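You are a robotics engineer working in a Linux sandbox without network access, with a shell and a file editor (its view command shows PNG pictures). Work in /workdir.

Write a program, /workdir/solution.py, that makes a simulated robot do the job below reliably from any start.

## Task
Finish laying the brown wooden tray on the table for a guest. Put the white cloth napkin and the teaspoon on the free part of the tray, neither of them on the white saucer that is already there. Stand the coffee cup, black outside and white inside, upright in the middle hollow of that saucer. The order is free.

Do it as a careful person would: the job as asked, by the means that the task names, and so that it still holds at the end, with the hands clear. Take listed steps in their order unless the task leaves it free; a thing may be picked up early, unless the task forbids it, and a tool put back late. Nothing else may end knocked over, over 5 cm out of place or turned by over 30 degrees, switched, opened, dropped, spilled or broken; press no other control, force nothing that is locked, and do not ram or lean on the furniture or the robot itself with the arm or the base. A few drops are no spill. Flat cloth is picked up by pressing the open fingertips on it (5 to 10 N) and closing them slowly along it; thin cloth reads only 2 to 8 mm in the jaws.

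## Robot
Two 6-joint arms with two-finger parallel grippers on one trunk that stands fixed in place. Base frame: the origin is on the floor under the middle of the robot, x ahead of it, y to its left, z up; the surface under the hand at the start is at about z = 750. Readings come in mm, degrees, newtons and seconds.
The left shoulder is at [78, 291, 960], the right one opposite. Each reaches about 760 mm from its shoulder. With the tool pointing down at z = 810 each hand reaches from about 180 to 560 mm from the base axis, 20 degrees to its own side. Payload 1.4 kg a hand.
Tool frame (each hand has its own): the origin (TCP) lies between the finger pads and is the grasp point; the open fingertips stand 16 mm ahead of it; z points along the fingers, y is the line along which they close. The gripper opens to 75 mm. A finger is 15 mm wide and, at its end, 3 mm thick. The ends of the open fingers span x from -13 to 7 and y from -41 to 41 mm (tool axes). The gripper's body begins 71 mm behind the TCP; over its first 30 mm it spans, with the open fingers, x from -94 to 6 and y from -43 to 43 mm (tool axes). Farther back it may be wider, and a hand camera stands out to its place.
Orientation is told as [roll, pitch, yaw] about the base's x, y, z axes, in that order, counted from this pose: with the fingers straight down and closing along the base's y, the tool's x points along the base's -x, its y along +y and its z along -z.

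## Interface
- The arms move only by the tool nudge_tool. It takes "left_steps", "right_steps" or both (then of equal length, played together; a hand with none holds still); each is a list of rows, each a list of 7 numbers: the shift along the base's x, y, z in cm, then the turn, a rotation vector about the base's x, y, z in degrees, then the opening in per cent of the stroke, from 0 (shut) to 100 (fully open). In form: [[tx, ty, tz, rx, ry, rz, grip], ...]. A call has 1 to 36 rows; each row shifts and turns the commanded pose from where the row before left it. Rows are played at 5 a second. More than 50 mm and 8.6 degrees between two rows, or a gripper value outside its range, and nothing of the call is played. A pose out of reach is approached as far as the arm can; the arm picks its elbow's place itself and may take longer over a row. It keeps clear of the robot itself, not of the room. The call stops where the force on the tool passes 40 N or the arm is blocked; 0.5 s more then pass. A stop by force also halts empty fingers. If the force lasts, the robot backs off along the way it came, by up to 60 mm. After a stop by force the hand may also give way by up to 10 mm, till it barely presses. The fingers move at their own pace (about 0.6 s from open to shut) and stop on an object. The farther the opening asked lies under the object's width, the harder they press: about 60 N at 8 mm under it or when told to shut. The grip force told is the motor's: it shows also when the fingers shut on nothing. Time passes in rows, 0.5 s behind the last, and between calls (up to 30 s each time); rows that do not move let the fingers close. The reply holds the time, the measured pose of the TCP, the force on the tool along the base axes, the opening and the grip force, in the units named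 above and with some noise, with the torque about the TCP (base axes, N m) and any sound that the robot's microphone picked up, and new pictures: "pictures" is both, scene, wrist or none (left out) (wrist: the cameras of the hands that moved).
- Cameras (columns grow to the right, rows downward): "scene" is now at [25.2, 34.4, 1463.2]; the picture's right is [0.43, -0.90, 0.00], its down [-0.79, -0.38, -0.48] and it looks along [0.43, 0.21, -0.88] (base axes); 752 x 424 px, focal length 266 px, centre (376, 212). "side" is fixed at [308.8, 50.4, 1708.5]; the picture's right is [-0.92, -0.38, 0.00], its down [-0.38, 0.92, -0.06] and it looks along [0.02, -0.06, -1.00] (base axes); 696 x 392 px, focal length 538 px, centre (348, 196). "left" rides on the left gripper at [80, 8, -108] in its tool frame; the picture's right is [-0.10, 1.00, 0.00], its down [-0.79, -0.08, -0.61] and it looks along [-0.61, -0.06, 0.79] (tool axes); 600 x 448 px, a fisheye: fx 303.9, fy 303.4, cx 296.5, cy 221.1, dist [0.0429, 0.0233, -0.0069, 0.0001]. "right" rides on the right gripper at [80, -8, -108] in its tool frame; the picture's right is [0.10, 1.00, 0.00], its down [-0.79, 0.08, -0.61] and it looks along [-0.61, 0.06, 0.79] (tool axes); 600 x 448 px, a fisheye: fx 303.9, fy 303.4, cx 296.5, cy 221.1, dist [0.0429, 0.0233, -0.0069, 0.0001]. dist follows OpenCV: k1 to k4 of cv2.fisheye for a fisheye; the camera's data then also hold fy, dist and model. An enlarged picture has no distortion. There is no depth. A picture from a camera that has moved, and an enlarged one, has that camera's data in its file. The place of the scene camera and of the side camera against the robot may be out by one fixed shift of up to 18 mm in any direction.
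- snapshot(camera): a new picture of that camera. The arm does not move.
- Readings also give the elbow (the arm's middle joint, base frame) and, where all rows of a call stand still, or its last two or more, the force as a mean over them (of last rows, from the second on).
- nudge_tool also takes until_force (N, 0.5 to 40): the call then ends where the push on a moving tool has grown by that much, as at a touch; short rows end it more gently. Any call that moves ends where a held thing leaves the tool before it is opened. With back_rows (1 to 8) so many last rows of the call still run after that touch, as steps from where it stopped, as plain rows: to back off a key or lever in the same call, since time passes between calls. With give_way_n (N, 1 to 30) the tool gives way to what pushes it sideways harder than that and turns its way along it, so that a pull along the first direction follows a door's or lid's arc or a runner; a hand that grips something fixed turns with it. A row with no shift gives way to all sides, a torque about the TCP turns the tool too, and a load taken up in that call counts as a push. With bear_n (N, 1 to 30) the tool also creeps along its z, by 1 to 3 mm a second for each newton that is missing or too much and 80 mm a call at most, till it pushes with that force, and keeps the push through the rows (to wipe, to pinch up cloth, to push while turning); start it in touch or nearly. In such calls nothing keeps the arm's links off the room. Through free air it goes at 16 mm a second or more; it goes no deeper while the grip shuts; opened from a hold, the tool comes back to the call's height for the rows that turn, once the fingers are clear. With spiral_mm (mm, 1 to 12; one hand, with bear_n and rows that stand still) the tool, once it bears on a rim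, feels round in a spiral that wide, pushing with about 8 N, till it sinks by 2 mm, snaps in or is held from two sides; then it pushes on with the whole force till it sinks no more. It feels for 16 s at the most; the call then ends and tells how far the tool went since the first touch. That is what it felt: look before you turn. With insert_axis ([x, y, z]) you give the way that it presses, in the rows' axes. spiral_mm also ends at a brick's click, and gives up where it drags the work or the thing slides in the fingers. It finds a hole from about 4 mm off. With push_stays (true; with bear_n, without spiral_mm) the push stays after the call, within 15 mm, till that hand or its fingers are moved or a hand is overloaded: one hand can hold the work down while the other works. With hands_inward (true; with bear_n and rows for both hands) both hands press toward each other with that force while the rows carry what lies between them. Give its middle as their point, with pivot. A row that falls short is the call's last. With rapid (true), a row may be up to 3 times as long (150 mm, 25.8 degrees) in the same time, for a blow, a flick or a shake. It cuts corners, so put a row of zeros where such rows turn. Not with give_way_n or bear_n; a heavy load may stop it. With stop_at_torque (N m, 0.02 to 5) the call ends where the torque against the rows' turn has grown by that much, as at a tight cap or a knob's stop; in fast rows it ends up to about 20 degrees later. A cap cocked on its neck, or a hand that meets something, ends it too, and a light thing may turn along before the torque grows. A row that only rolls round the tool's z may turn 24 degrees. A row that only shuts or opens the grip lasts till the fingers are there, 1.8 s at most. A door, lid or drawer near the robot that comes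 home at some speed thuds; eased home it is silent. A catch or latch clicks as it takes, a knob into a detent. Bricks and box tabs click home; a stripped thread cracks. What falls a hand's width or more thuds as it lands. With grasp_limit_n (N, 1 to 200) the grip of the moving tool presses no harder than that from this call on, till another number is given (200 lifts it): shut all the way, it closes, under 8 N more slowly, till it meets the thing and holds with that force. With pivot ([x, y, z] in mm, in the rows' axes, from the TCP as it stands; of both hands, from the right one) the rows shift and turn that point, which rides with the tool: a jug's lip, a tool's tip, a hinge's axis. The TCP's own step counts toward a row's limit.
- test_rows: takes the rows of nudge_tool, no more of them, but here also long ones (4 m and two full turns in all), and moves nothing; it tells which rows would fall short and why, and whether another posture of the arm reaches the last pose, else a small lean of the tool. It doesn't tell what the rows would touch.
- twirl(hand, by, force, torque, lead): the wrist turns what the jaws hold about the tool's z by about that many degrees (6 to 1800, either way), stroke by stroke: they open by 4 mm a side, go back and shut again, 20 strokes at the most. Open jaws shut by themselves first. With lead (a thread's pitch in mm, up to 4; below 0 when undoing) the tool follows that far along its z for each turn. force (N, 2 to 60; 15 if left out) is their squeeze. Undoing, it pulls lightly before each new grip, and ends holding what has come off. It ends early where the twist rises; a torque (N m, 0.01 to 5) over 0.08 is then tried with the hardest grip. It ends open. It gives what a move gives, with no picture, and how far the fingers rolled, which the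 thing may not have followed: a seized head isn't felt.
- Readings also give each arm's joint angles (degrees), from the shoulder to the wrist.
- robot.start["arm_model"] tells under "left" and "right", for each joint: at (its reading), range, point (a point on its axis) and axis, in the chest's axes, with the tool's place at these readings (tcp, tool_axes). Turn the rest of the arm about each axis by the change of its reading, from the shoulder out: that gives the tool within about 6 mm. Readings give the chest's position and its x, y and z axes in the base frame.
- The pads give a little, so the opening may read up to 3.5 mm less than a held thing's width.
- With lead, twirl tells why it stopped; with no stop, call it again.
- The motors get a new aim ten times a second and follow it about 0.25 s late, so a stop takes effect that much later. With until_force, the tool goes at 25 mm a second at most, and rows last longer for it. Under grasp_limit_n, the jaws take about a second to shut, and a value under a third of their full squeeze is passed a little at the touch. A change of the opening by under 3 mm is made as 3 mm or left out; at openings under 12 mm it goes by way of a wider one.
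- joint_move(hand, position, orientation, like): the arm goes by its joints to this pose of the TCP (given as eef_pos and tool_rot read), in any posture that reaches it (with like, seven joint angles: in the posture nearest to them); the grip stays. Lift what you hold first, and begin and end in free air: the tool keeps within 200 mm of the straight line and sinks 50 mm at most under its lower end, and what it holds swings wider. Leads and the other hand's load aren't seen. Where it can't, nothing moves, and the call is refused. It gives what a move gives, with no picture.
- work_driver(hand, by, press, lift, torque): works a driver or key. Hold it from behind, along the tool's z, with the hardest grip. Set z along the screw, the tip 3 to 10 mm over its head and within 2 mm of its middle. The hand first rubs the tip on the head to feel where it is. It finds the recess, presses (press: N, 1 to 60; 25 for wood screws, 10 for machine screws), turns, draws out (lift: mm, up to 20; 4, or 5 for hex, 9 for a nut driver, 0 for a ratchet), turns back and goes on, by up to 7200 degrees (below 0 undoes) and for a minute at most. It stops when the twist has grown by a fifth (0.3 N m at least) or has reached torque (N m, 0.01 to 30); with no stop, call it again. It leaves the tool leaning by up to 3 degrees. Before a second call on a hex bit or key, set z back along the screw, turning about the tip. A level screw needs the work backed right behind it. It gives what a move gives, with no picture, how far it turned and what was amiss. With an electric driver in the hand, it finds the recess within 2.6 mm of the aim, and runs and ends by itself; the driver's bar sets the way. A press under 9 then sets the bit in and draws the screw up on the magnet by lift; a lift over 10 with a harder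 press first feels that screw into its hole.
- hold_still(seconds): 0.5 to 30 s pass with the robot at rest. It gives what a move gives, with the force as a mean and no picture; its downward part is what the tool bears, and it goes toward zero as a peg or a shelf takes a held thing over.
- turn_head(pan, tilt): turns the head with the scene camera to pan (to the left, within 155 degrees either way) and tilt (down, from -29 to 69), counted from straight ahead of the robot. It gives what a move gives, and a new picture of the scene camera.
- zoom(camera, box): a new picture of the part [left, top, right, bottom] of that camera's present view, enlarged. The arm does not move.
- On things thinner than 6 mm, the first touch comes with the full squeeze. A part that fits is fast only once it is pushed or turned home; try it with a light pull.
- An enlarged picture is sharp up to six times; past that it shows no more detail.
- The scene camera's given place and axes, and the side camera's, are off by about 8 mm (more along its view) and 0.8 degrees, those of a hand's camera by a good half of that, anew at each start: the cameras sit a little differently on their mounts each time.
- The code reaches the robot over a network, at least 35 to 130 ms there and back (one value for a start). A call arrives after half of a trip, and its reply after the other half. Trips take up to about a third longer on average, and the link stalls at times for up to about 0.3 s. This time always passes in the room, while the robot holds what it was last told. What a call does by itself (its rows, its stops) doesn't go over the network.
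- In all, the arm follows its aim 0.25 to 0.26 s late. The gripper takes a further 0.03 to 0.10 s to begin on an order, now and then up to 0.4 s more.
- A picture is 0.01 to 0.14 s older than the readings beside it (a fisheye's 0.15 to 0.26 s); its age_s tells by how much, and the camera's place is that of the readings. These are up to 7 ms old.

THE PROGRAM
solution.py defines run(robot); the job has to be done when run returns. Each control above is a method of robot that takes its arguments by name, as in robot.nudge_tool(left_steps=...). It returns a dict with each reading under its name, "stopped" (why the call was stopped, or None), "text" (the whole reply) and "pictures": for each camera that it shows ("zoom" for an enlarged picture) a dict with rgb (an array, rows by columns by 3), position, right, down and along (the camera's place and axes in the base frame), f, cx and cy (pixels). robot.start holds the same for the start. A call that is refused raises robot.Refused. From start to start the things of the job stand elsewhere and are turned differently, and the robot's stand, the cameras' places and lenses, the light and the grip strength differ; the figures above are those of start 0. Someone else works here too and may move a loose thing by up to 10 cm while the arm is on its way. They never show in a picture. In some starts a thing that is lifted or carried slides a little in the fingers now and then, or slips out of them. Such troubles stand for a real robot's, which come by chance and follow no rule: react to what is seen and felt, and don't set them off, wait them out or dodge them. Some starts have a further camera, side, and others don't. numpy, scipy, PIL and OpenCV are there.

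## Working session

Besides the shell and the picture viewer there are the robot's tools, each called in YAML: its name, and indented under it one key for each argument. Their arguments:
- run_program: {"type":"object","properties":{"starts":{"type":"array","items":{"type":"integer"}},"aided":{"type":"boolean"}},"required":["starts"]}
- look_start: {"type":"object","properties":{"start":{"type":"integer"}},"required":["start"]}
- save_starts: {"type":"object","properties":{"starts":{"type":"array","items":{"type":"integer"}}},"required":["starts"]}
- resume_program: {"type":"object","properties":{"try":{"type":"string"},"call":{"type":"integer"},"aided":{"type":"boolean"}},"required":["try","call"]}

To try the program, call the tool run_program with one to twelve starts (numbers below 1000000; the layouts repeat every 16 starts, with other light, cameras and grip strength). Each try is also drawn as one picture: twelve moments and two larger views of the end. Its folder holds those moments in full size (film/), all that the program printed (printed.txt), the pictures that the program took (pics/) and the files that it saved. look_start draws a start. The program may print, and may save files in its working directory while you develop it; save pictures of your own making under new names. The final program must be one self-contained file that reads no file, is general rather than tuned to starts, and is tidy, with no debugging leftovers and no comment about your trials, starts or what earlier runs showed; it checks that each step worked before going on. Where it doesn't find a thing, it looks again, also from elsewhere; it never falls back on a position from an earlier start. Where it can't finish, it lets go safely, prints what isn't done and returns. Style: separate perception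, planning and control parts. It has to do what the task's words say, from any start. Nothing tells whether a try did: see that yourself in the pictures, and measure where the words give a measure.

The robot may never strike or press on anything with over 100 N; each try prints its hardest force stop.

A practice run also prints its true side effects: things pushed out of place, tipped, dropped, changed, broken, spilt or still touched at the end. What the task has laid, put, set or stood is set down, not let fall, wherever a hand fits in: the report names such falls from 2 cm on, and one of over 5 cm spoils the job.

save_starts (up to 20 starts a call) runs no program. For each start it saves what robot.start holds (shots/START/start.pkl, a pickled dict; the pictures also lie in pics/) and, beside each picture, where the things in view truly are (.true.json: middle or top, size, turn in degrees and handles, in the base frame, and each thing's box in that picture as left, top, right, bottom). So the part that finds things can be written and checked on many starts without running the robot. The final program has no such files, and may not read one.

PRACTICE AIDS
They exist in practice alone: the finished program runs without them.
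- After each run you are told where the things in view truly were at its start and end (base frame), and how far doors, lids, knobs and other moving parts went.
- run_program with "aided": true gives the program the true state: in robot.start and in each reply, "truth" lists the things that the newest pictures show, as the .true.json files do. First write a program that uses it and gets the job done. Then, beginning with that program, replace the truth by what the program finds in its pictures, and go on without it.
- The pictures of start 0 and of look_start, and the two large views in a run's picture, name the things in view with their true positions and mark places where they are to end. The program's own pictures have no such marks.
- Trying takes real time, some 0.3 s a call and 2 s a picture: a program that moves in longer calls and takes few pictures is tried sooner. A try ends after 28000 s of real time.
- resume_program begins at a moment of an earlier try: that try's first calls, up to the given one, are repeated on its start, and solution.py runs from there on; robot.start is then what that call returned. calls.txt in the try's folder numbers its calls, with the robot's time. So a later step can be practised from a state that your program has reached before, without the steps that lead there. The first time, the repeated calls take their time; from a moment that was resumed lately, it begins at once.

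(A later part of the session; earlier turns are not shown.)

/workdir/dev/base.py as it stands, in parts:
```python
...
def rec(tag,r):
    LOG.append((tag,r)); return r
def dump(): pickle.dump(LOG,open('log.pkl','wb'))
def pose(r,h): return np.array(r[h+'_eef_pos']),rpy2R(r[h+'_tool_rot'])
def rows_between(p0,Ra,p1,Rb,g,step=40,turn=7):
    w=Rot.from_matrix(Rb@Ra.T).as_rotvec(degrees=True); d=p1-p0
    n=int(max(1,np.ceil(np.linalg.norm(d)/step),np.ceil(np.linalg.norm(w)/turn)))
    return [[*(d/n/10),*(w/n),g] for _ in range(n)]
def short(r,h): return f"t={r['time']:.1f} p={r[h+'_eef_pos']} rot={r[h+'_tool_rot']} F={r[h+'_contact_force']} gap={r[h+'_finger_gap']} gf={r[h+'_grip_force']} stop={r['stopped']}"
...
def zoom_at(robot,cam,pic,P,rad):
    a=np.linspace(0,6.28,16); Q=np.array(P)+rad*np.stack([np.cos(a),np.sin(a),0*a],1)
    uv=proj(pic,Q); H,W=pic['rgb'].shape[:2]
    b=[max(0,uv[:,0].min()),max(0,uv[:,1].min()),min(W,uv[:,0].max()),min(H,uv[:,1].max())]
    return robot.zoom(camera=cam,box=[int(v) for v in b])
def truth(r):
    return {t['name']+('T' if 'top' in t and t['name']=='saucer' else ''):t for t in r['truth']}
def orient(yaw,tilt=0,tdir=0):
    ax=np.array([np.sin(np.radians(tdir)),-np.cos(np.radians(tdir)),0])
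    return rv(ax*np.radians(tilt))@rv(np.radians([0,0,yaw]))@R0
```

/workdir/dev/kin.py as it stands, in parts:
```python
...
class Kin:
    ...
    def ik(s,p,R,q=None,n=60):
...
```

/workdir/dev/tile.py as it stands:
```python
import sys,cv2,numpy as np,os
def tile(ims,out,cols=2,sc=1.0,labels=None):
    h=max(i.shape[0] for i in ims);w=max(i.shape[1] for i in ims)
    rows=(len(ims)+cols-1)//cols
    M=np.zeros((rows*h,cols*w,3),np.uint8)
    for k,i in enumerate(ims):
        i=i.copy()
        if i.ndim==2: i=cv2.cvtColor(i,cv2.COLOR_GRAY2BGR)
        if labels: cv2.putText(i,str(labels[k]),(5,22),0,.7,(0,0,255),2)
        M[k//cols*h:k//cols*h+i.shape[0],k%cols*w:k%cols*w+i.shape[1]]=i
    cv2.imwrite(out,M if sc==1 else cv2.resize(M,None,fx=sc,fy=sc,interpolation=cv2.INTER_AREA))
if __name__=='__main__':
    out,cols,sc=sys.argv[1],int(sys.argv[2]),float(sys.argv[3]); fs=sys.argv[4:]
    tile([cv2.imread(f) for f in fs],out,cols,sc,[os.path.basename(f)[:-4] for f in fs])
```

View /workdir/dev/t.png

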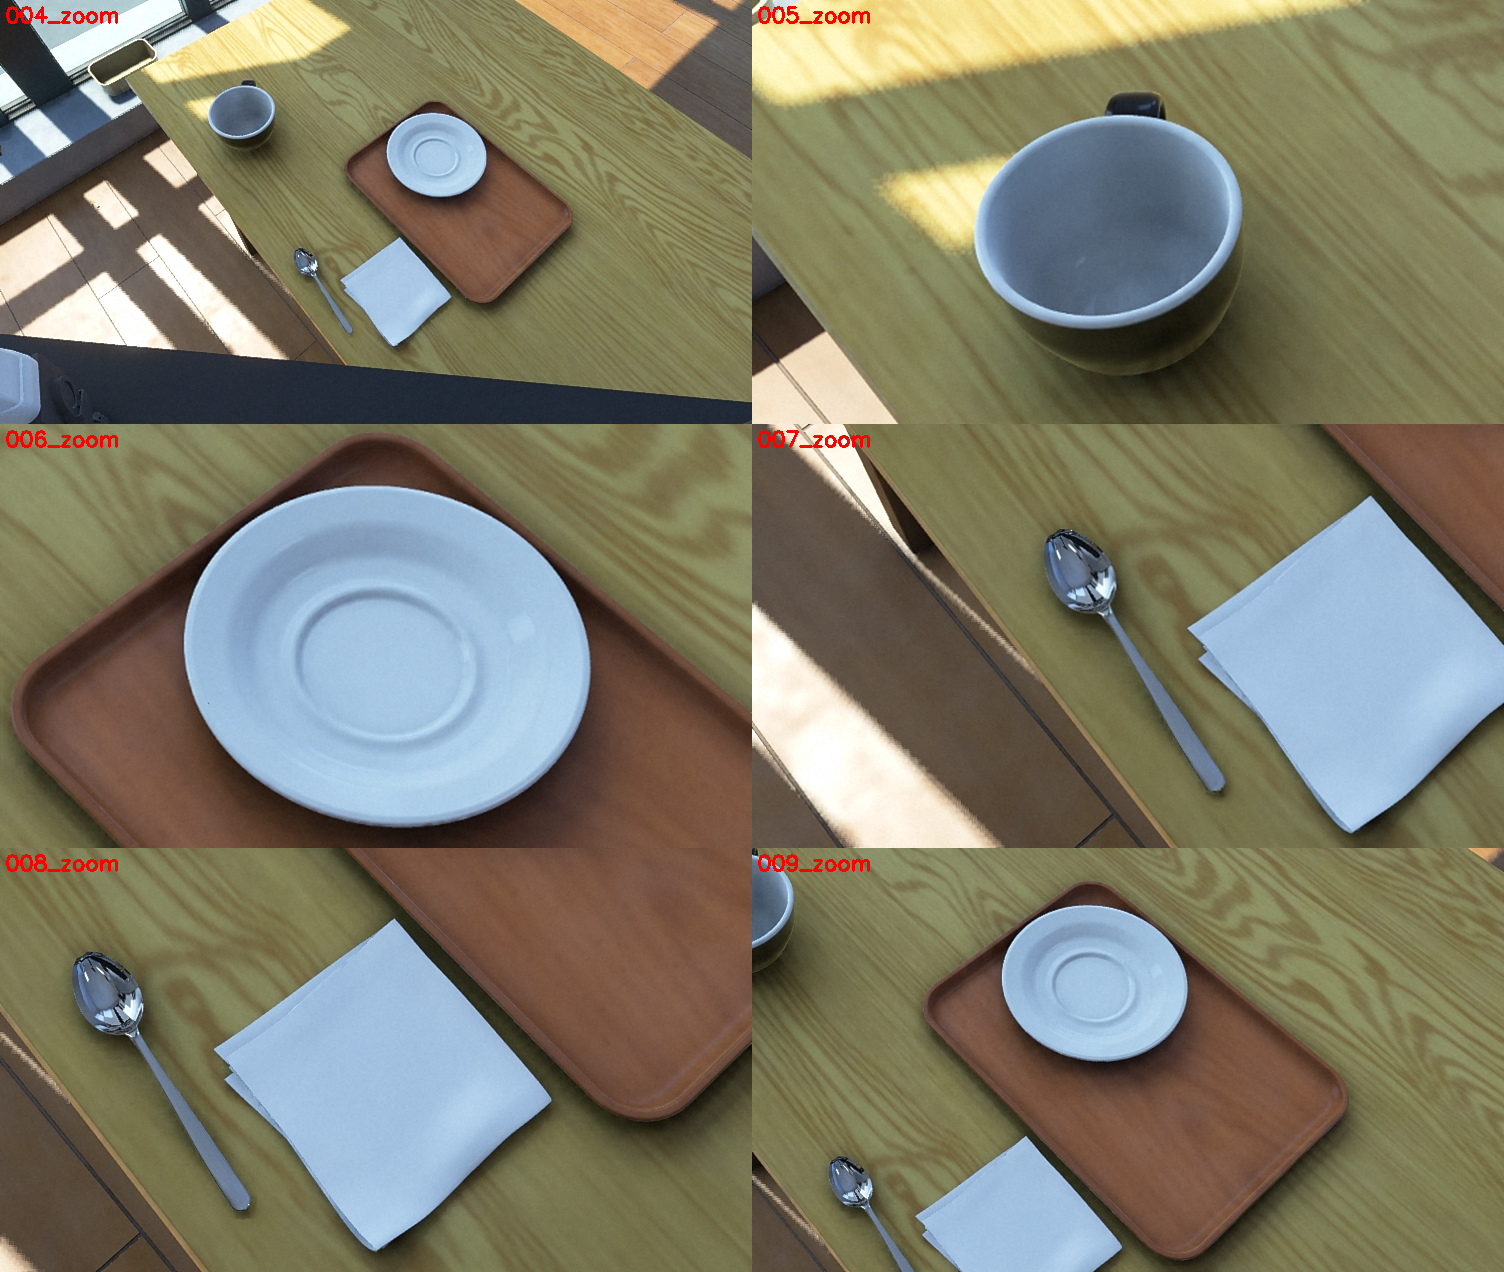

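View /workdir/dev/t2.png

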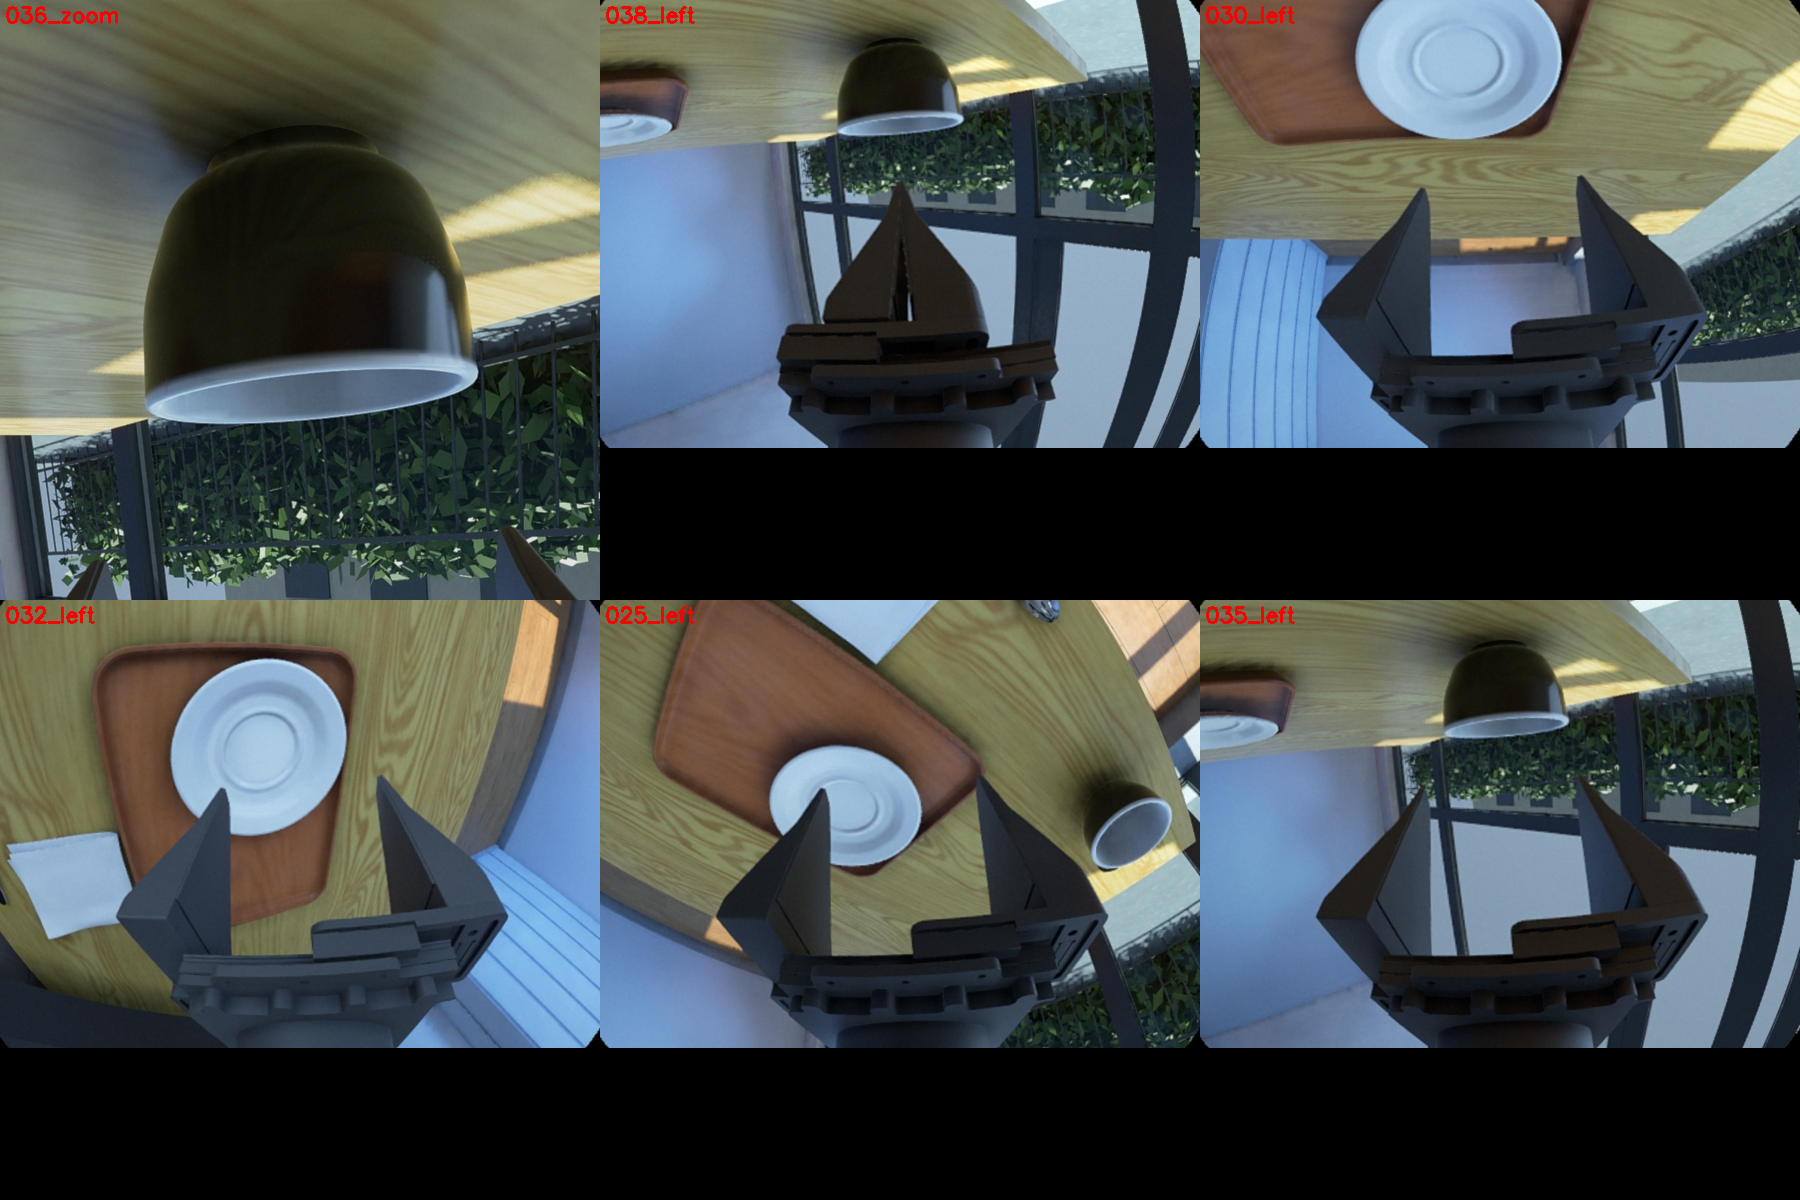

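```bash
cd /workdir
cat > dev/reach2.py <<'E'
import pickle,sys; sys.path.insert(0,'dev')
from kin import *
np.set_printoptions(precision=0,suppress=True)
d=pickle.load(open('shots/0/start.pkl','rb'))
K=Kin(d,'left')
def grasp(c,phi,tilt,side,slope=5):
    n=np.array([np.cos(phi),np.sin(phi),0]); t=np.array([-n[1],n[0],0])*side
    down=np.array([0,0,-1.])*np.cos(np.radians(slope))-n*np.sin(np.radians(slope))
    z=down*np.cos(tilt)+t*np.sin(tilt); x=-t*np.cos(tilt)+down*np.sin(tilt); y=np.cross(z,x)
    return c+49*n,np.stack([x,y,z],1)
for tilt in (0,10,20,25,30,35,40,45,50):
    out=[]
    for ph in (90,105,120,135,150,165,180):
        best=None
        for r in range(500,780,5):
            p,R=grasp(np.array([60+r,300,820.]),np.radians(ph),np.radians(tilt),-1)
            q,e=K.ik(p,R,best[1] if best else [0,60,50,70,90,0])
            if e<1 and q[2]>15: best=(r,q)
            elif best: break
        out.append(best)
    b=max([o for o in out if o],key=lambda o:o[0])
    print(tilt,[o and o[0] for o in out],b[1])
E
python3 dev/reach2.py
```

```text
0 [None, None, 515, 535, 560, 575, 590] [-5. 71. 29. 75. 90. 85.]
10 [515, 535, 555, 570, 580, 590, 595] [ -2.  75.  21.  79. 100.  88.]
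20 [560, 580, 595, 600, 605, 600, 590] [ -2.  73.  26.  67. 104.  57.]
25 [580, 600, 610, 620, 615, 605, 590] [ -2.  76.  20.  62. 103.  41.]
30 [605, 620, 630, 635, 625, 610, 590] [ -1.  75.  23.  56. 107.  41.]
35 [625, 640, 650, 650, 640, 615, 585] [ -3.  75.  26.  46. 102.  26.]
40 [645, 660, 670, 665, 650, 620, 580] [ -2.  78.  21.  43. 104.  25.]
45 [665, 680, 685, 680, 655, 620, 575] [ -1.  77.  27.  34. 107.  24.]
50 [685, 700, 700, 690, 665, 625, 570] [-3. 81. 22. 27. 96. 11.]
```

```bash
cd /workdir; cat >> dev/base.py <<'E'
def cup_grasp(c,phi,tilt,side,slope=5,rad=49):
    n=np.array([np.cos(phi),np.sin(phi),0]); t=np.array([-n[1],n[0],0])*side
    down=np.array([0,0,-1.])*np.cos(np.radians(slope))-n*np.sin(np.radians(slope))
    z=down*np.cos(tilt)+t*np.sin(tilt); x=-t*np.cos(tilt)+down*np.sin(tilt); y=np.cross(z,x)
    return c+rad*n,np.stack([x,y,z],1)
def wrap(a,m=360): return (a+m/2)%m-m/2
BASE={'left':np.array([60,300.]),'right':np.array([60,-300.])}
def bearing(h,p): d=np.array(p[:2])-BASE[h]; return np.degrees(np.arctan2(d[1],d[0]))
class Dev:
    def __init__(s,robot):
        s.robot=robot; s.r=rec('start',robot.start); s.cmd={h:pose(s.r,h) for h in('left','right')}; s.g={'left':100,'right':100}; s.verbose=False
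    def go(s,h,p,R=None,g=None,tag='',step=40,still=0,**k):
        if R is None: R=s.cmd[h][1]
        if g is not None: s.g[h]=g
        rows=rows_between(*s.cmd[h],np.array(p,float),R,s.g[h],step=step)+[[0]*6+[s.g[h]]]*still
        r=s.robot.nudge_tool(**{h+'_steps':rows},**k); s.cmd[h]=(np.array(p,float),R); s.r=r
        if s.verbose: print(tag,h,np.round(p),short(r,h))
        return rec(tag,r)
    def park(s):
        a=rows_between(*s.cmd['left'],np.array([300,450,1020.]),orient(30),100); b=rows_between(*s.cmd['right'],np.array([300,-450,1020.]),orient(-30),100)
        n=max(len(a),len(b)); z=[0]*6+[100]
        s.r=s.robot.nudge_tool(left_steps=a+[z]*(n-len(a)),right_steps=b+[z]*(n-len(b)))
        s.cmd={'left':(np.array([300,450,1020.]),orient(30)),'right':(np.array([300,-450,1020.]),orient(-30))}
E
cat > dev/e2.py <<'E'
def run(robot):
    try: main(robot)
    finally: dump()
def main(robot):
    D=Dev(robot); D.park()
    r=rec('head',robot.turn_head(pan=3,tilt=58)); sc=r['pictures']['scene']; T=truth(r)
    rec('z_all',zoom_at(robot,'scene',sc,[480,30,750],400))
    for c in ([620,230],[620,-180],[330,170],[330,-170]):
        rec('z_tile',zoom_at(robot,'scene',sc,c+[750],200))
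    sp=np.array(T['teaspoon']['handles'][0]); cup=np.array(T['coffee cup']['centre']); tr=np.array(T['wooden tray']['centre']); sa=np.array(T['saucer']['centre']); nap=np.array(T['cloth napkin']['centre'])
    cup=cup-14.5*np.array([np.cos(np.radians(T['coffee cup']['yaw'])),np.sin(np.radians(T['coffee cup']['yaw'])),0])
    K=dict(pictures='wrist',still=2)
    b=bearing('left',sp); y=b+wrap(T['teaspoon']['yaw']-b,180)
    D.go('left',[sp[0],sp[1],900],orient(y),tag='spoon_hi',**K)
    D.go('left',[sp[0],sp[1],810],g=40,tag='spoon_lo',**K)
    D.go('left',[sp[0],sp[1],900],g=100)
    p,R=cup_grasp(np.array([cup[0],cup[1],815]),np.radians(bearing('left',cup)+120),np.radians(35),-1)
    D.go('left',p+[-30,0,90],R,tag='cup_hi',**K)
    D.go('left',p+[-10,0,45],R,g=50,tag='cup_lo',**K)
    D.go('left',p+[-30,0,90],R,g=0)
    p,R=cup_grasp(np.array([sa[0],sa[1],850]),np.radians(bearing('left',sa)+120),np.radians(45),-1)
    D.go('left',p,R,tag='saucer',**K)
    D.go('left',[300,300,950],orient(0),g=100)
    D.go('right',[nap[0],nap[1],900],orient(46),tag='nap_hi',**K)
    D.go('right',[nap[0],nap[1],810],tag='nap_lo',**K)
    D.go('right',[tr[0]-56,tr[1]-58,850],orient(-44,10,20),g=0,tag='tray',**K)
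E
cat dev/kin.py dev/base.py dev/e2.py > solution.py
```

```text
(no output)
```

run_program:
  starts: [1,2,4,5,9,14]
  aided: true

```text
start 1: the program crashed; ended at 4 s after 7 calls; force stops 0; side effects: none; picture: runs/004_start1/film.png
truly, at the start (base frame, mm): cloth napkin middle [393.0, -49.0, 752.0], its own corners [[401.0, 30.0, 751.0], [387.0, 23.0, 753.0], [392.0, 21.0, 753.0], [396.0, 24.0, 755.0]], 28% lying open; tray top [554.0, -131.0, 754.0], turned -134.0 degrees; teaspoon middle [444.0, 85.0, 757.0], turned 111.0 degrees; coffee cup middle [690.0, 153.0, 784.0], turned 97.0 degrees; saucer top [611.0, -101.0, 761.0], turned -135.0 degrees; wooden tray middle [554.0, -131.0, 757.0], turned -134.0 degrees; saucer middle [611.0, -101.0, 765.0], turned -135.0 degrees
truly, at the end (base frame, mm): cloth napkin middle [393.0, -49.0, 752.0], its own corners [[401.0, 30.0, 751.0], [387.0, 23.0, 753.0], [392.0, 21.0, 753.0], [396.0, 24.0, 755.0]], 28% lying open; tray top [554.0, -131.0, 754.0], turned -134.0 degrees; teaspoon middle [444.0, 85.0, 757.0], turned 111.0 degrees; coffee cup middle [690.0, 153.0, 784.0], turned 97.0 degrees; saucer top [611.0, -101.0, 761.0], turned -135.0 degrees
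Traceback (most recent call last):
  File "solution.py", line 85, in run
    try: main(robot)
         ~~~~^^^^^^^
  File "solution.py", line 93, in main
    sp=np.array(T['teaspoon']['handles'][0]); cup=np.array(T['coffee cup']['centre']); tr=np.array(T['wooden tray']['centre']); sa=np.array(T['saucer']['centre']); nap=np.array(T['cloth napkin']['centre'])
                                                                                                   ~^^^^^^^^^^^^^^^
KeyError: 'wooden tray'

start 2: the program crashed; ended at 4 s after 7 calls; force stops 0; side effects: none; picture: runs/004_start2/film.png
truly, at the start (base frame, mm): cloth napkin middle [322.0, -49.0, 752.0], its own corners [[330.0, 29.0, 751.0], [316.0, 23.0, 753.0], [322.0, 21.0, 753.0], [325.0, 24.0, 755.0]], 28% lying open; tray top [483.0, -132.0, 754.0], turned -134.0 degrees; teaspoon middle [372.0, 83.0, 757.0], turned 132.0 degrees; coffee cup middle [586.0, 173.0, 784.0], turned 84.0 degrees; saucer top [540.0, -101.0, 761.0], turned -135.0 degrees; wooden tray middle [483.0, -132.0, 757.0], turned -134.0 degrees; saucer middle [540.0, -101.0, 765.0], turned -135.0 degrees
truly, at the end (base frame, mm): cloth napkin middle [322.0, -49.0, 752.0], its own corners [[330.0, 29.0, 751.0], [316.0, 23.0, 753.0], [322.0, 21.0, 753.0], [325.0, 24.0, 755.0]], 28% lying open; tray top [483.0, -132.0, 754.0], turned -134.0 degrees; teaspoon middle [372.0, 83.0, 757.0], turned 132.0 degrees; coffee cup middle [586.0, 173.0, 784.0], turned 84.0 degrees; saucer top [540.0, -101.0, 761.0], turned -135.0 degrees
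Traceback (most recent call last):
  File "solution.py", line 85, in run
    try: main(robot)
         ~~~~^^^^^^^
  File "solution.py", line 93, in main
    sp=np.array(T['teaspoon']['handles'][0]); cup=np.array(T['coffee cup']['centre']); tr=np.array(T['wooden tray']['centre']); sa=np.array(T['saucer']['centre']); nap=np.array(T['cloth napkin']['centre'])
                                                                                                   ~^^^^^^^^^^^^^^^
KeyError: 'wooden tray'

start 4: the program crashed; ended at 4 s after 7 calls; force stops 0; side effects: none; picture: runs/004_start4/film.png
truly, at the start (base frame, mm): cloth napkin middle [393.0, 22.0, 752.0], its own corners [[401.0, 100.0, 751.0], [387.0, 94.0, 753.0], [392.0, 92.0, 753.0], [396.0, 94.0, 755.0]], 28% lying open; tray top [554.0, -61.0, 754.0], turned -134.0 degrees; teaspoon middle [462.0, 201.0, 757.0], turned -156.0 degrees; coffee cup middle [666.0, 335.0, 784.0], turned -12.0 degrees; saucer top [611.0, -30.0, 761.0], turned -135.0 degrees; wooden tray middle [554.0, -61.0, 757.0], turned -134.0 degrees; saucer middle [611.0, -30.0, 765.0], turned -135.0 degrees
truly, at the end (base frame, mm): cloth napkin middle [393.0, 22.0, 752.0], its own corners [[401.0, 100.0, 751.0], [387.0, 94.0, 753.0], [392.0, 92.0, 753.0], [396.0, 94.0, 755.0]], 28% lying open; tray top [554.0, -61.0, 754.0], turned -134.0 degrees; teaspoon middle [462.0, 201.0, 757.0], turned -156.0 degrees; coffee cup middle [666.0, 335.0, 784.0], turned -12.0 degrees; saucer top [611.0, -30.0, 761.0], turned -135.0 degrees
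Traceback (most recent call last):
  File "solution.py", line 85, in run
    try: main(robot)
         ~~~~^^^^^^^
  File "solution.py", line 93, in main
    sp=np.array(T['teaspoon']['handles'][0]); cup=np.array(T['coffee cup']['centre']); tr=np.array(T['wooden tray']['centre']); sa=np.array(T['saucer']['centre']); nap=np.array(T['cloth napkin']['centre'])
                                                                                                   ~^^^^^^^^^^^^^^^
KeyError: 'wooden tray'

start 5: the program crashed; ended at 5 s after 7 calls; force stops 0; side effects: none; picture: runs/004_start5/film.png
truly, at the start (base frame, mm): cloth napkin middle [322.0, 22.0, 752.0], its own corners [[330.0, 100.0, 751.0], [316.0, 94.0, 753.0], [322.0, 92.0, 753.0], [325.0, 94.0, 755.0]], 28% lying open; tray top [483.0, -61.0, 754.0], turned -134.0 degrees; teaspoon middle [403.0, 134.0, 757.0], turned -45.0 degrees; coffee cup middle [652.0, 164.0, 784.0], turned -28.0 degrees; saucer top [540.0, -30.0, 761.0], turned -135.0 degrees; wooden tray middle [483.0, -61.0, 757.0], turned -134.0 degrees; saucer middle [540.0, -30.0, 765.0], turned -135.0 degrees
truly, at the end (base frame, mm): cloth napkin middle [322.0, 22.0, 752.0], its own corners [[330.0, 100.0, 751.0], [316.0, 94.0, 753.0], [322.0, 92.0, 753.0], [325.0, 94.0, 755.0]], 28% lying open; tray top [483.0, -61.0, 754.0], turned -134.0 degrees; teaspoon middle [403.0, 134.0, 757.0], turned -45.0 degrees; coffee cup middle [652.0, 164.0, 784.0], turned -28.0 degrees; saucer top [540.0, -30.0, 761.0], turned -135.0 degrees
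Traceback (most recent call last):
  File "solution.py", line 85, in run
    try: main(robot)
         ~~~~^^^^^^^
  File "solution.py", line 93, in main
    sp=np.array(T['teaspoon']['handles'][0]); cup=np.array(T['coffee cup']['centre']); tr=np.array(T['wooden tray']['centre']); sa=np.array(T['saucer']['centre']); nap=np.array(T['cloth napkin']['centre'])
                                                                                                   ~^^^^^^^^^^^^^^^
KeyError: 'wooden tray'

start 9: the program crashed; ended at 4 s after 7 calls; force stops 0; side effects: none; picture: runs/004_start9/film.png
truly, at the start (base frame, mm): cloth napkin middle [393.0, 22.0, 752.0], its own corners [[401.0, 100.0, 751.0], [387.0, 94.0, 753.0], [392.0, 92.0, 753.0], [396.0, 94.0, 755.0]], 28% lying open; tray top [554.0, -61.0, 754.0], turned -134.0 degrees; teaspoon middle [443.0, 140.0, 757.0], turned -21.0 degrees; coffee cup middle [645.0, 295.0, 784.0], turned 96.0 degrees; saucer top [611.0, -30.0, 761.0], turned -135.0 degrees; wooden tray middle [554.0, -61.0, 757.0], turned -134.0 degrees; saucer middle [611.0, -30.0, 765.0], turned -135.0 degrees
truly, at the end (base frame, mm): cloth napkin middle [393.0, 22.0, 752.0], its own corners [[401.0, 100.0, 751.0], [387.0, 94.0, 753.0], [392.0, 92.0, 753.0], [396.0, 94.0, 755.0]], 28% lying open; tray top [554.0, -61.0, 754.0], turned -134.0 degrees; teaspoon middle [443.0, 140.0, 757.0], turned -21.0 degrees; coffee cup middle [645.0, 295.0, 784.0], turned 96.0 degrees; saucer top [611.0, -30.0, 761.0], turned -135.0 degrees
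Traceback (most recent call last):
  File "solution.py", line 85, in run
    try: main(robot)
         ~~~~^^^^^^^
  File "solution.py", line 93, in main
    sp=np.array(T['teaspoon']['handles'][0]); cup=np.array(T['coffee cup']['centre']); tr=np.array(T['wooden tray']['centre']); sa=np.array(T['saucer']['centre']); nap=np.array(T['cloth napkin']['centre'])
                                                                                                   ~^^^^^^^^^^^^^^^
KeyError: 'wooden tray'

start 14: the program crashed; ended at 4 s after 7 calls; force stops 0; side effects: none; picture: runs/004_start14/film.png
truly, at the start (base frame, mm): cloth napkin middle [393.0, -49.0, 752.0], its own corners [[401.0, 29.0, 751.0], [387.0, 23.0, 753.0], [392.0, 21.0, 753.0], [396.0, 24.0, 755.0]], 28% lying open; tray top [554.0, -132.0, 754.0], turned -134.0 degrees; teaspoon middle [474.0, 64.0, 757.0], turned -45.0 degrees; coffee cup middle [555.0, 154.0, 784.0], turned 31.0 degrees; saucer top [611.0, -101.0, 761.0], turned -135.0 degrees; wooden tray middle [554.0, -132.0, 757.0], turned -134.0 degrees; saucer middle [611.0, -101.0, 765.0], turned -135.0 degrees
truly, at the end (base frame, mm): cloth napkin middle [393.0, -49.0, 752.0], its own corners [[401.0, 29.0, 751.0], [387.0, 23.0, 753.0], [392.0, 21.0, 753.0], [396.0, 24.0, 755.0]], 28% lying open; tray top [554.0, -132.0, 754.0], turned -134.0 degrees; teaspoon middle [474.0, 64.0, 757.0], turned -45.0 degrees; coffee cup middle [555.0, 154.0, 784.0], turned 31.0 degrees; saucer top [611.0, -101.0, 761.0], turned -135.0 degrees
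Traceback (most recent call last):
  File "solution.py", line 85, in run
    try: main(robot)
         ~~~~^^^^^^^
  File "solution.py", line 93, in main
    sp=np.array(T['teaspoon']['handles'][0]); cup=np.array(T['coffee cup']['centre']); tr=np.array(T['wooden tray']['centre']); sa=np.array(T['saucer']['centre']); nap=np.array(T['cloth napkin']['centre'])
                                                                                                   ~^^^^^^^^^^^^^^^
KeyError: 'wooden tray'
```

```bash
cd /workdir; sed -i "s/T\['wooden tray'\]\['centre'\]/T['tray']['top']/; s/T\['saucer'\]\['centre'\]/T['saucerT']['top']/" dev/e2.py; cat dev/kin.py dev/base.py dev/e2.py > solution.py
```

```text
(no output)
```

run_program:
  starts: [1]
  aided: true

```text
start 1: the program ran to its end; ended at 31 s after 18 calls; force stops 0; side effects: none; picture: runs/005_start1/film.png
truly, at the start (base frame, mm): cloth napkin middle [393.0, -49.0, 752.0], its own corners [[401.0, 30.0, 751.0], [387.0, 23.0, 753.0], [392.0, 21.0, 753.0], [396.0, 24.0, 755.0]], 28% lying open; tray top [554.0, -131.0, 754.0], turned -134.0 degrees; teaspoon middle [444.0, 85.0, 757.0], turned 111.0 degrees; coffee cup middle [690.0, 153.0, 784.0], turned 97.0 degrees; saucer top [611.0, -101.0, 761.0], turned -135.0 degrees; wooden tray middle [554.0, -131.0, 757.0], turned -134.0 degrees; saucer middle [611.0, -101.0, 765.0], turned -135.0 degrees
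truly, at the end (base frame, mm): cloth napkin middle [393.0, -49.0, 752.0], its own corners [[401.0, 30.0, 751.0], [387.0, 23.0, 753.0], [392.0, 21.0, 753.0], [396.0, 24.0, 755.0]], 28% lying open; tray top [554.0, -131.0, 754.0], turned -134.0 degrees; teaspoon middle [473.0, 50.0, 757.0], turned 111.0 degrees; coffee cup middle [690.0, 153.0, 784.0], turned 97.0 degrees; saucer top [611.0, -101.0, 761.0], turned -135.0 degrees; wooden tray middle [554.0, -131.0, 757.0], turned -134.0 degrees; saucer middle [611.0, -101.0, 765.0], turned -135.0 degrees
```

run_program:
  starts: [2,4,5,9,14]
  aided: true

```text
start 2: the program ran to its end; ended at 30 s after 18 calls; force stops 0; side effects: none; picture: runs/006_start2/film.png
truly, at the start (base frame, mm): cloth napkin middle [322.0, -49.0, 752.0], its own corners [[330.0, 29.0, 751.0], [316.0, 23.0, 753.0], [322.0, 21.0, 753.0], [325.0, 24.0, 755.0]], 28% lying open; tray top [483.0, -132.0, 754.0], turned -134.0 degrees; teaspoon middle [372.0, 83.0, 757.0], turned 132.0 degrees; coffee cup middle [586.0, 173.0, 784.0], turned 84.0 degrees; saucer top [540.0, -101.0, 761.0], turned -135.0 degrees; wooden tray middle [483.0, -132.0, 757.0], turned -134.0 degrees; saucer middle [540.0, -101.0, 765.0], turned -135.0 degrees
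truly, at the end (base frame, mm): cloth napkin middle [322.0, -49.0, 752.0], its own corners [[330.0, 29.0, 751.0], [316.0, 23.0, 753.0], [322.0, 21.0, 753.0], [325.0, 24.0, 755.0]], 28% lying open; tray top [483.0, -132.0, 754.0], turned -134.0 degrees; teaspoon middle [372.0, 83.0, 757.0], turned 132.0 degrees; coffee cup middle [586.0, 173.0, 784.0], turned 84.0 degrees; saucer top [540.0, -101.0, 761.0], turned -135.0 degrees; wooden tray middle [483.0, -132.0, 757.0], turned -134.0 degrees; saucer middle [540.0, -101.0, 765.0], turned -135.0 degrees

start 4: the program ran to its end; ended at 29 s after 18 calls; force stops 0; side effects: none; picture: runs/006_start4/film.png
truly, at the start (base frame, mm): cloth napkin middle [393.0, 22.0, 752.0], its own corners [[401.0, 100.0, 751.0], [387.0, 94.0, 753.0], [392.0, 92.0, 753.0], [396.0, 94.0, 755.0]], 28% lying open; tray top [554.0, -61.0, 754.0], turned -134.0 degrees; teaspoon middle [462.0, 201.0, 757.0], turned -156.0 degrees; coffee cup middle [666.0, 335.0, 784.0], turned -12.0 degrees; saucer top [611.0, -30.0, 761.0], turned -135.0 degrees; wooden tray middle [554.0, -61.0, 757.0], turned -134.0 degrees; saucer middle [611.0, -30.0, 765.0], turned -135.0 degrees
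truly, at the end (base frame, mm): cloth napkin middle [393.0, 22.0, 752.0], its own corners [[401.0, 100.0, 751.0], [387.0, 94.0, 753.0], [392.0, 92.0, 753.0], [396.0, 94.0, 755.0]], 28% lying open; tray top [554.0, -61.0, 754.0], turned -134.0 degrees; teaspoon middle [509.0, 107.0, 757.0], turned 179.0 degrees; coffee cup middle [666.0, 335.0, 784.0], turned -12.0 degrees; saucer top [611.0, -30.0, 761.0], turned -135.0 degrees; wooden tray middle [554.0, -61.0, 757.0], turned -134.0 degrees; saucer middle [611.0, -30.0, 765.0], turned -135.0 degrees

start 5: the program ran to its end; ended at 30 s after 18 calls; force stops 0; side effects: none; picture: runs/006_start5/film.png
truly, at the start (base frame, mm): cloth napkin middle [322.0, 22.0, 752.0], its own corners [[330.0, 100.0, 751.0], [316.0, 94.0, 753.0], [322.0, 92.0, 753.0], [325.0, 94.0, 755.0]], 28% lying open; tray top [483.0, -61.0, 754.0], turned -134.0 degrees; teaspoon middle [403.0, 134.0, 757.0], turned -45.0 degrees; coffee cup middle [652.0, 164.0, 784.0], turned -28.0 degrees; saucer top [540.0, -30.0, 761.0], turned -135.0 degrees; wooden tray middle [483.0, -61.0, 757.0], turned -134.0 degrees; saucer middle [540.0, -30.0, 765.0], turned -135.0 degrees
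truly, at the end (base frame, mm): cloth napkin middle [322.0, 22.0, 752.0], its own corners [[330.0, 100.0, 751.0], [316.0, 94.0, 753.0], [322.0, 92.0, 753.0], [325.0, 94.0, 755.0]], 28% lying open; tray top [483.0, -61.0, 754.0], turned -134.0 degrees; teaspoon middle [403.0, 134.0, 757.0], turned -45.0 degrees; coffee cup middle [652.0, 164.0, 784.0], turned -28.0 degrees; saucer top [540.0, -30.0, 761.0], turned -135.0 degrees; wooden tray middle [483.0, -61.0, 757.0], turned -134.0 degrees; saucer middle [540.0, -30.0, 765.0], turned -135.0 degrees

start 9: the program ran to its end; ended at 29 s after 18 calls; force stops 0; side effects: none; picture: runs/006_start9/film.png
truly, at the start (base frame, mm): cloth napkin middle [393.0, 22.0, 752.0], its own corners [[401.0, 100.0, 751.0], [387.0, 94.0, 753.0], [392.0, 92.0, 753.0], [396.0, 94.0, 755.0]], 28% lying open; tray top [554.0, -61.0, 754.0], turned -134.0 degrees; teaspoon middle [443.0, 140.0, 757.0], turned -21.0 degrees; coffee cup middle [645.0, 295.0, 784.0], turned 96.0 degrees; saucer top [611.0, -30.0, 761.0], turned -135.0 degrees; wooden tray middle [554.0, -61.0, 757.0], turned -134.0 degrees; saucer middle [611.0, -30.0, 765.0], turned -135.0 degrees
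truly, at the end (base frame, mm): cloth napkin middle [393.0, 22.0, 752.0], its own corners [[401.0, 100.0, 751.0], [387.0, 94.0, 753.0], [392.0, 92.0, 753.0], [396.0, 94.0, 755.0]], 28% lying open; tray top [554.0, -61.0, 754.0], turned -134.0 degrees; teaspoon middle [443.0, 140.0, 757.0], turned -21.0 degrees; coffee cup middle [619.0, 205.0, 784.0], turned 102.0 degrees; saucer top [611.0, -30.0, 761.0], turned -135.0 degrees; wooden tray middle [554.0, -61.0, 757.0], turned -134.0 degrees; saucer middle [611.0, -30.0, 765.0], turned -135.0 degrees

start 14: the program ran to its end; ended at 29 s after 18 calls; force stops 0; side effects: none; picture: runs/006_start14/film.png
truly, at the start (base frame, mm): cloth napkin middle [393.0, -49.0, 752.0], its own corners [[401.0, 29.0, 751.0], [387.0, 23.0, 753.0], [392.0, 21.0, 753.0], [396.0, 24.0, 755.0]], 28% lying open; tray top [554.0, -132.0, 754.0], turned -134.0 degrees; teaspoon middle [474.0, 64.0, 757.0], turned -45.0 degrees; coffee cup middle [555.0, 154.0, 784.0], turned 31.0 degrees; saucer top [611.0, -101.0, 761.0], turned -135.0 degrees; wooden tray middle [554.0, -132.0, 757.0], turned -134.0 degrees; saucer middle [611.0, -101.0, 765.0], turned -135.0 degrees
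truly, at the end (base frame, mm): cloth napkin middle [393.0, -49.0, 752.0], its own corners [[401.0, 29.0, 751.0], [387.0, 23.0, 753.0], [392.0, 21.0, 753.0], [396.0, 24.0, 755.0]], 28% lying open; tray top [554.0, -132.0, 754.0], turned -134.0 degrees; teaspoon middle [474.0, 64.0, 757.0], turned -45.0 degrees; coffee cup middle [555.0, 154.0, 784.0], turned 31.0 degrees; saucer top [611.0, -101.0, 761.0], turned -135.0 degrees; wooden tray middle [554.0, -132.0, 757.0], turned -134.0 degrees; saucer middle [611.0, -101.0, 765.0], turned -135.0 degrees
```

```bash
cd /workdir; cat > dev/showlog.py <<'E'
import sys,pickle; sys.path.insert(0,'dev')
from tile import *
L=pickle.load(open(sys.argv[1]+'/log.pkl','rb')); tags=sys.argv[4:]
ims=[];lab=[]
for t,r in L:
    for c,p in r.get('pictures',{}).items():
        if t!='start' and (not tags or any(t.startswith(x) for x in tags)): ims.append(p['rgb'][:,:,::-1]);lab.append(t)
tile(ims,'dev/t.png',int(sys.argv[2]),float(sys.argv[3]),lab)
E
python3 dev/showlog.py runs/006_start4 4 0.6; python3 - <<'E'
import pickle
L=pickle.load(open('/workdir/runs/005_start1/log.pkl','rb'))
for t,r in L:
    print(t,r.get('time'),r.get('left_eef_pos'),[x['centre'] for x in r.get('truth',[]) if x['name']=='teaspoon'])
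E
```

```text
start 0.0 [296.5, 156.1, 1019.8] [[444.0, 85.0, 757.0]]
head 3.5 [299.2, 449.5, 1020.3] [[444.0, 85.0, 757.0]]
z_all None None [[444.0, 85.0, 757.0]]
z_tile None None [[444.0, 85.0, 757.0]]
z_tile None None [[444.0, 85.0, 757.0]]
z_tile None None [[444.0, 85.0, 757.0]]
z_tile None None [[444.0, 85.0, 757.0]]
spoon_hi 7.9 [451.5, 68.7, 902.9] [[444.0, 85.0, 757.0]]
spoon_lo 9.4 [453.8, 65.5, 818.3] [[473.0, 50.0, 757.0]]
 10.6 [452.7, 67.4, 896.8] [[473.0, 50.0, 757.0]]
cup_hi 14.5 [646.4, 183.4, 910.6] [[473.0, 50.0, 757.0]]
cup_lo 15.9 [668.4, 183.0, 865.7] [[473.0, 50.0, 757.0]]
 17.0 [646.8, 185.3, 899.1] [[473.0, 50.0, 757.0]]
saucer 19.3 [617.9, -52.9, 858.8] [[473.0, 50.0, 757.0]]
 22.5 [303.0, 298.8, 949.7] [[473.0, 50.0, 757.0]]
nap_hi 25.7 [302.8, 298.9, 949.6] [[473.0, 50.0, 757.0]]
nap_lo 27.2 [302.8, 298.9, 949.6] [[473.0, 50.0, 757.0]]
tray 30.8 [302.6, 298.9, 949.6] [[473.0, 50.0, 757.0]]
```

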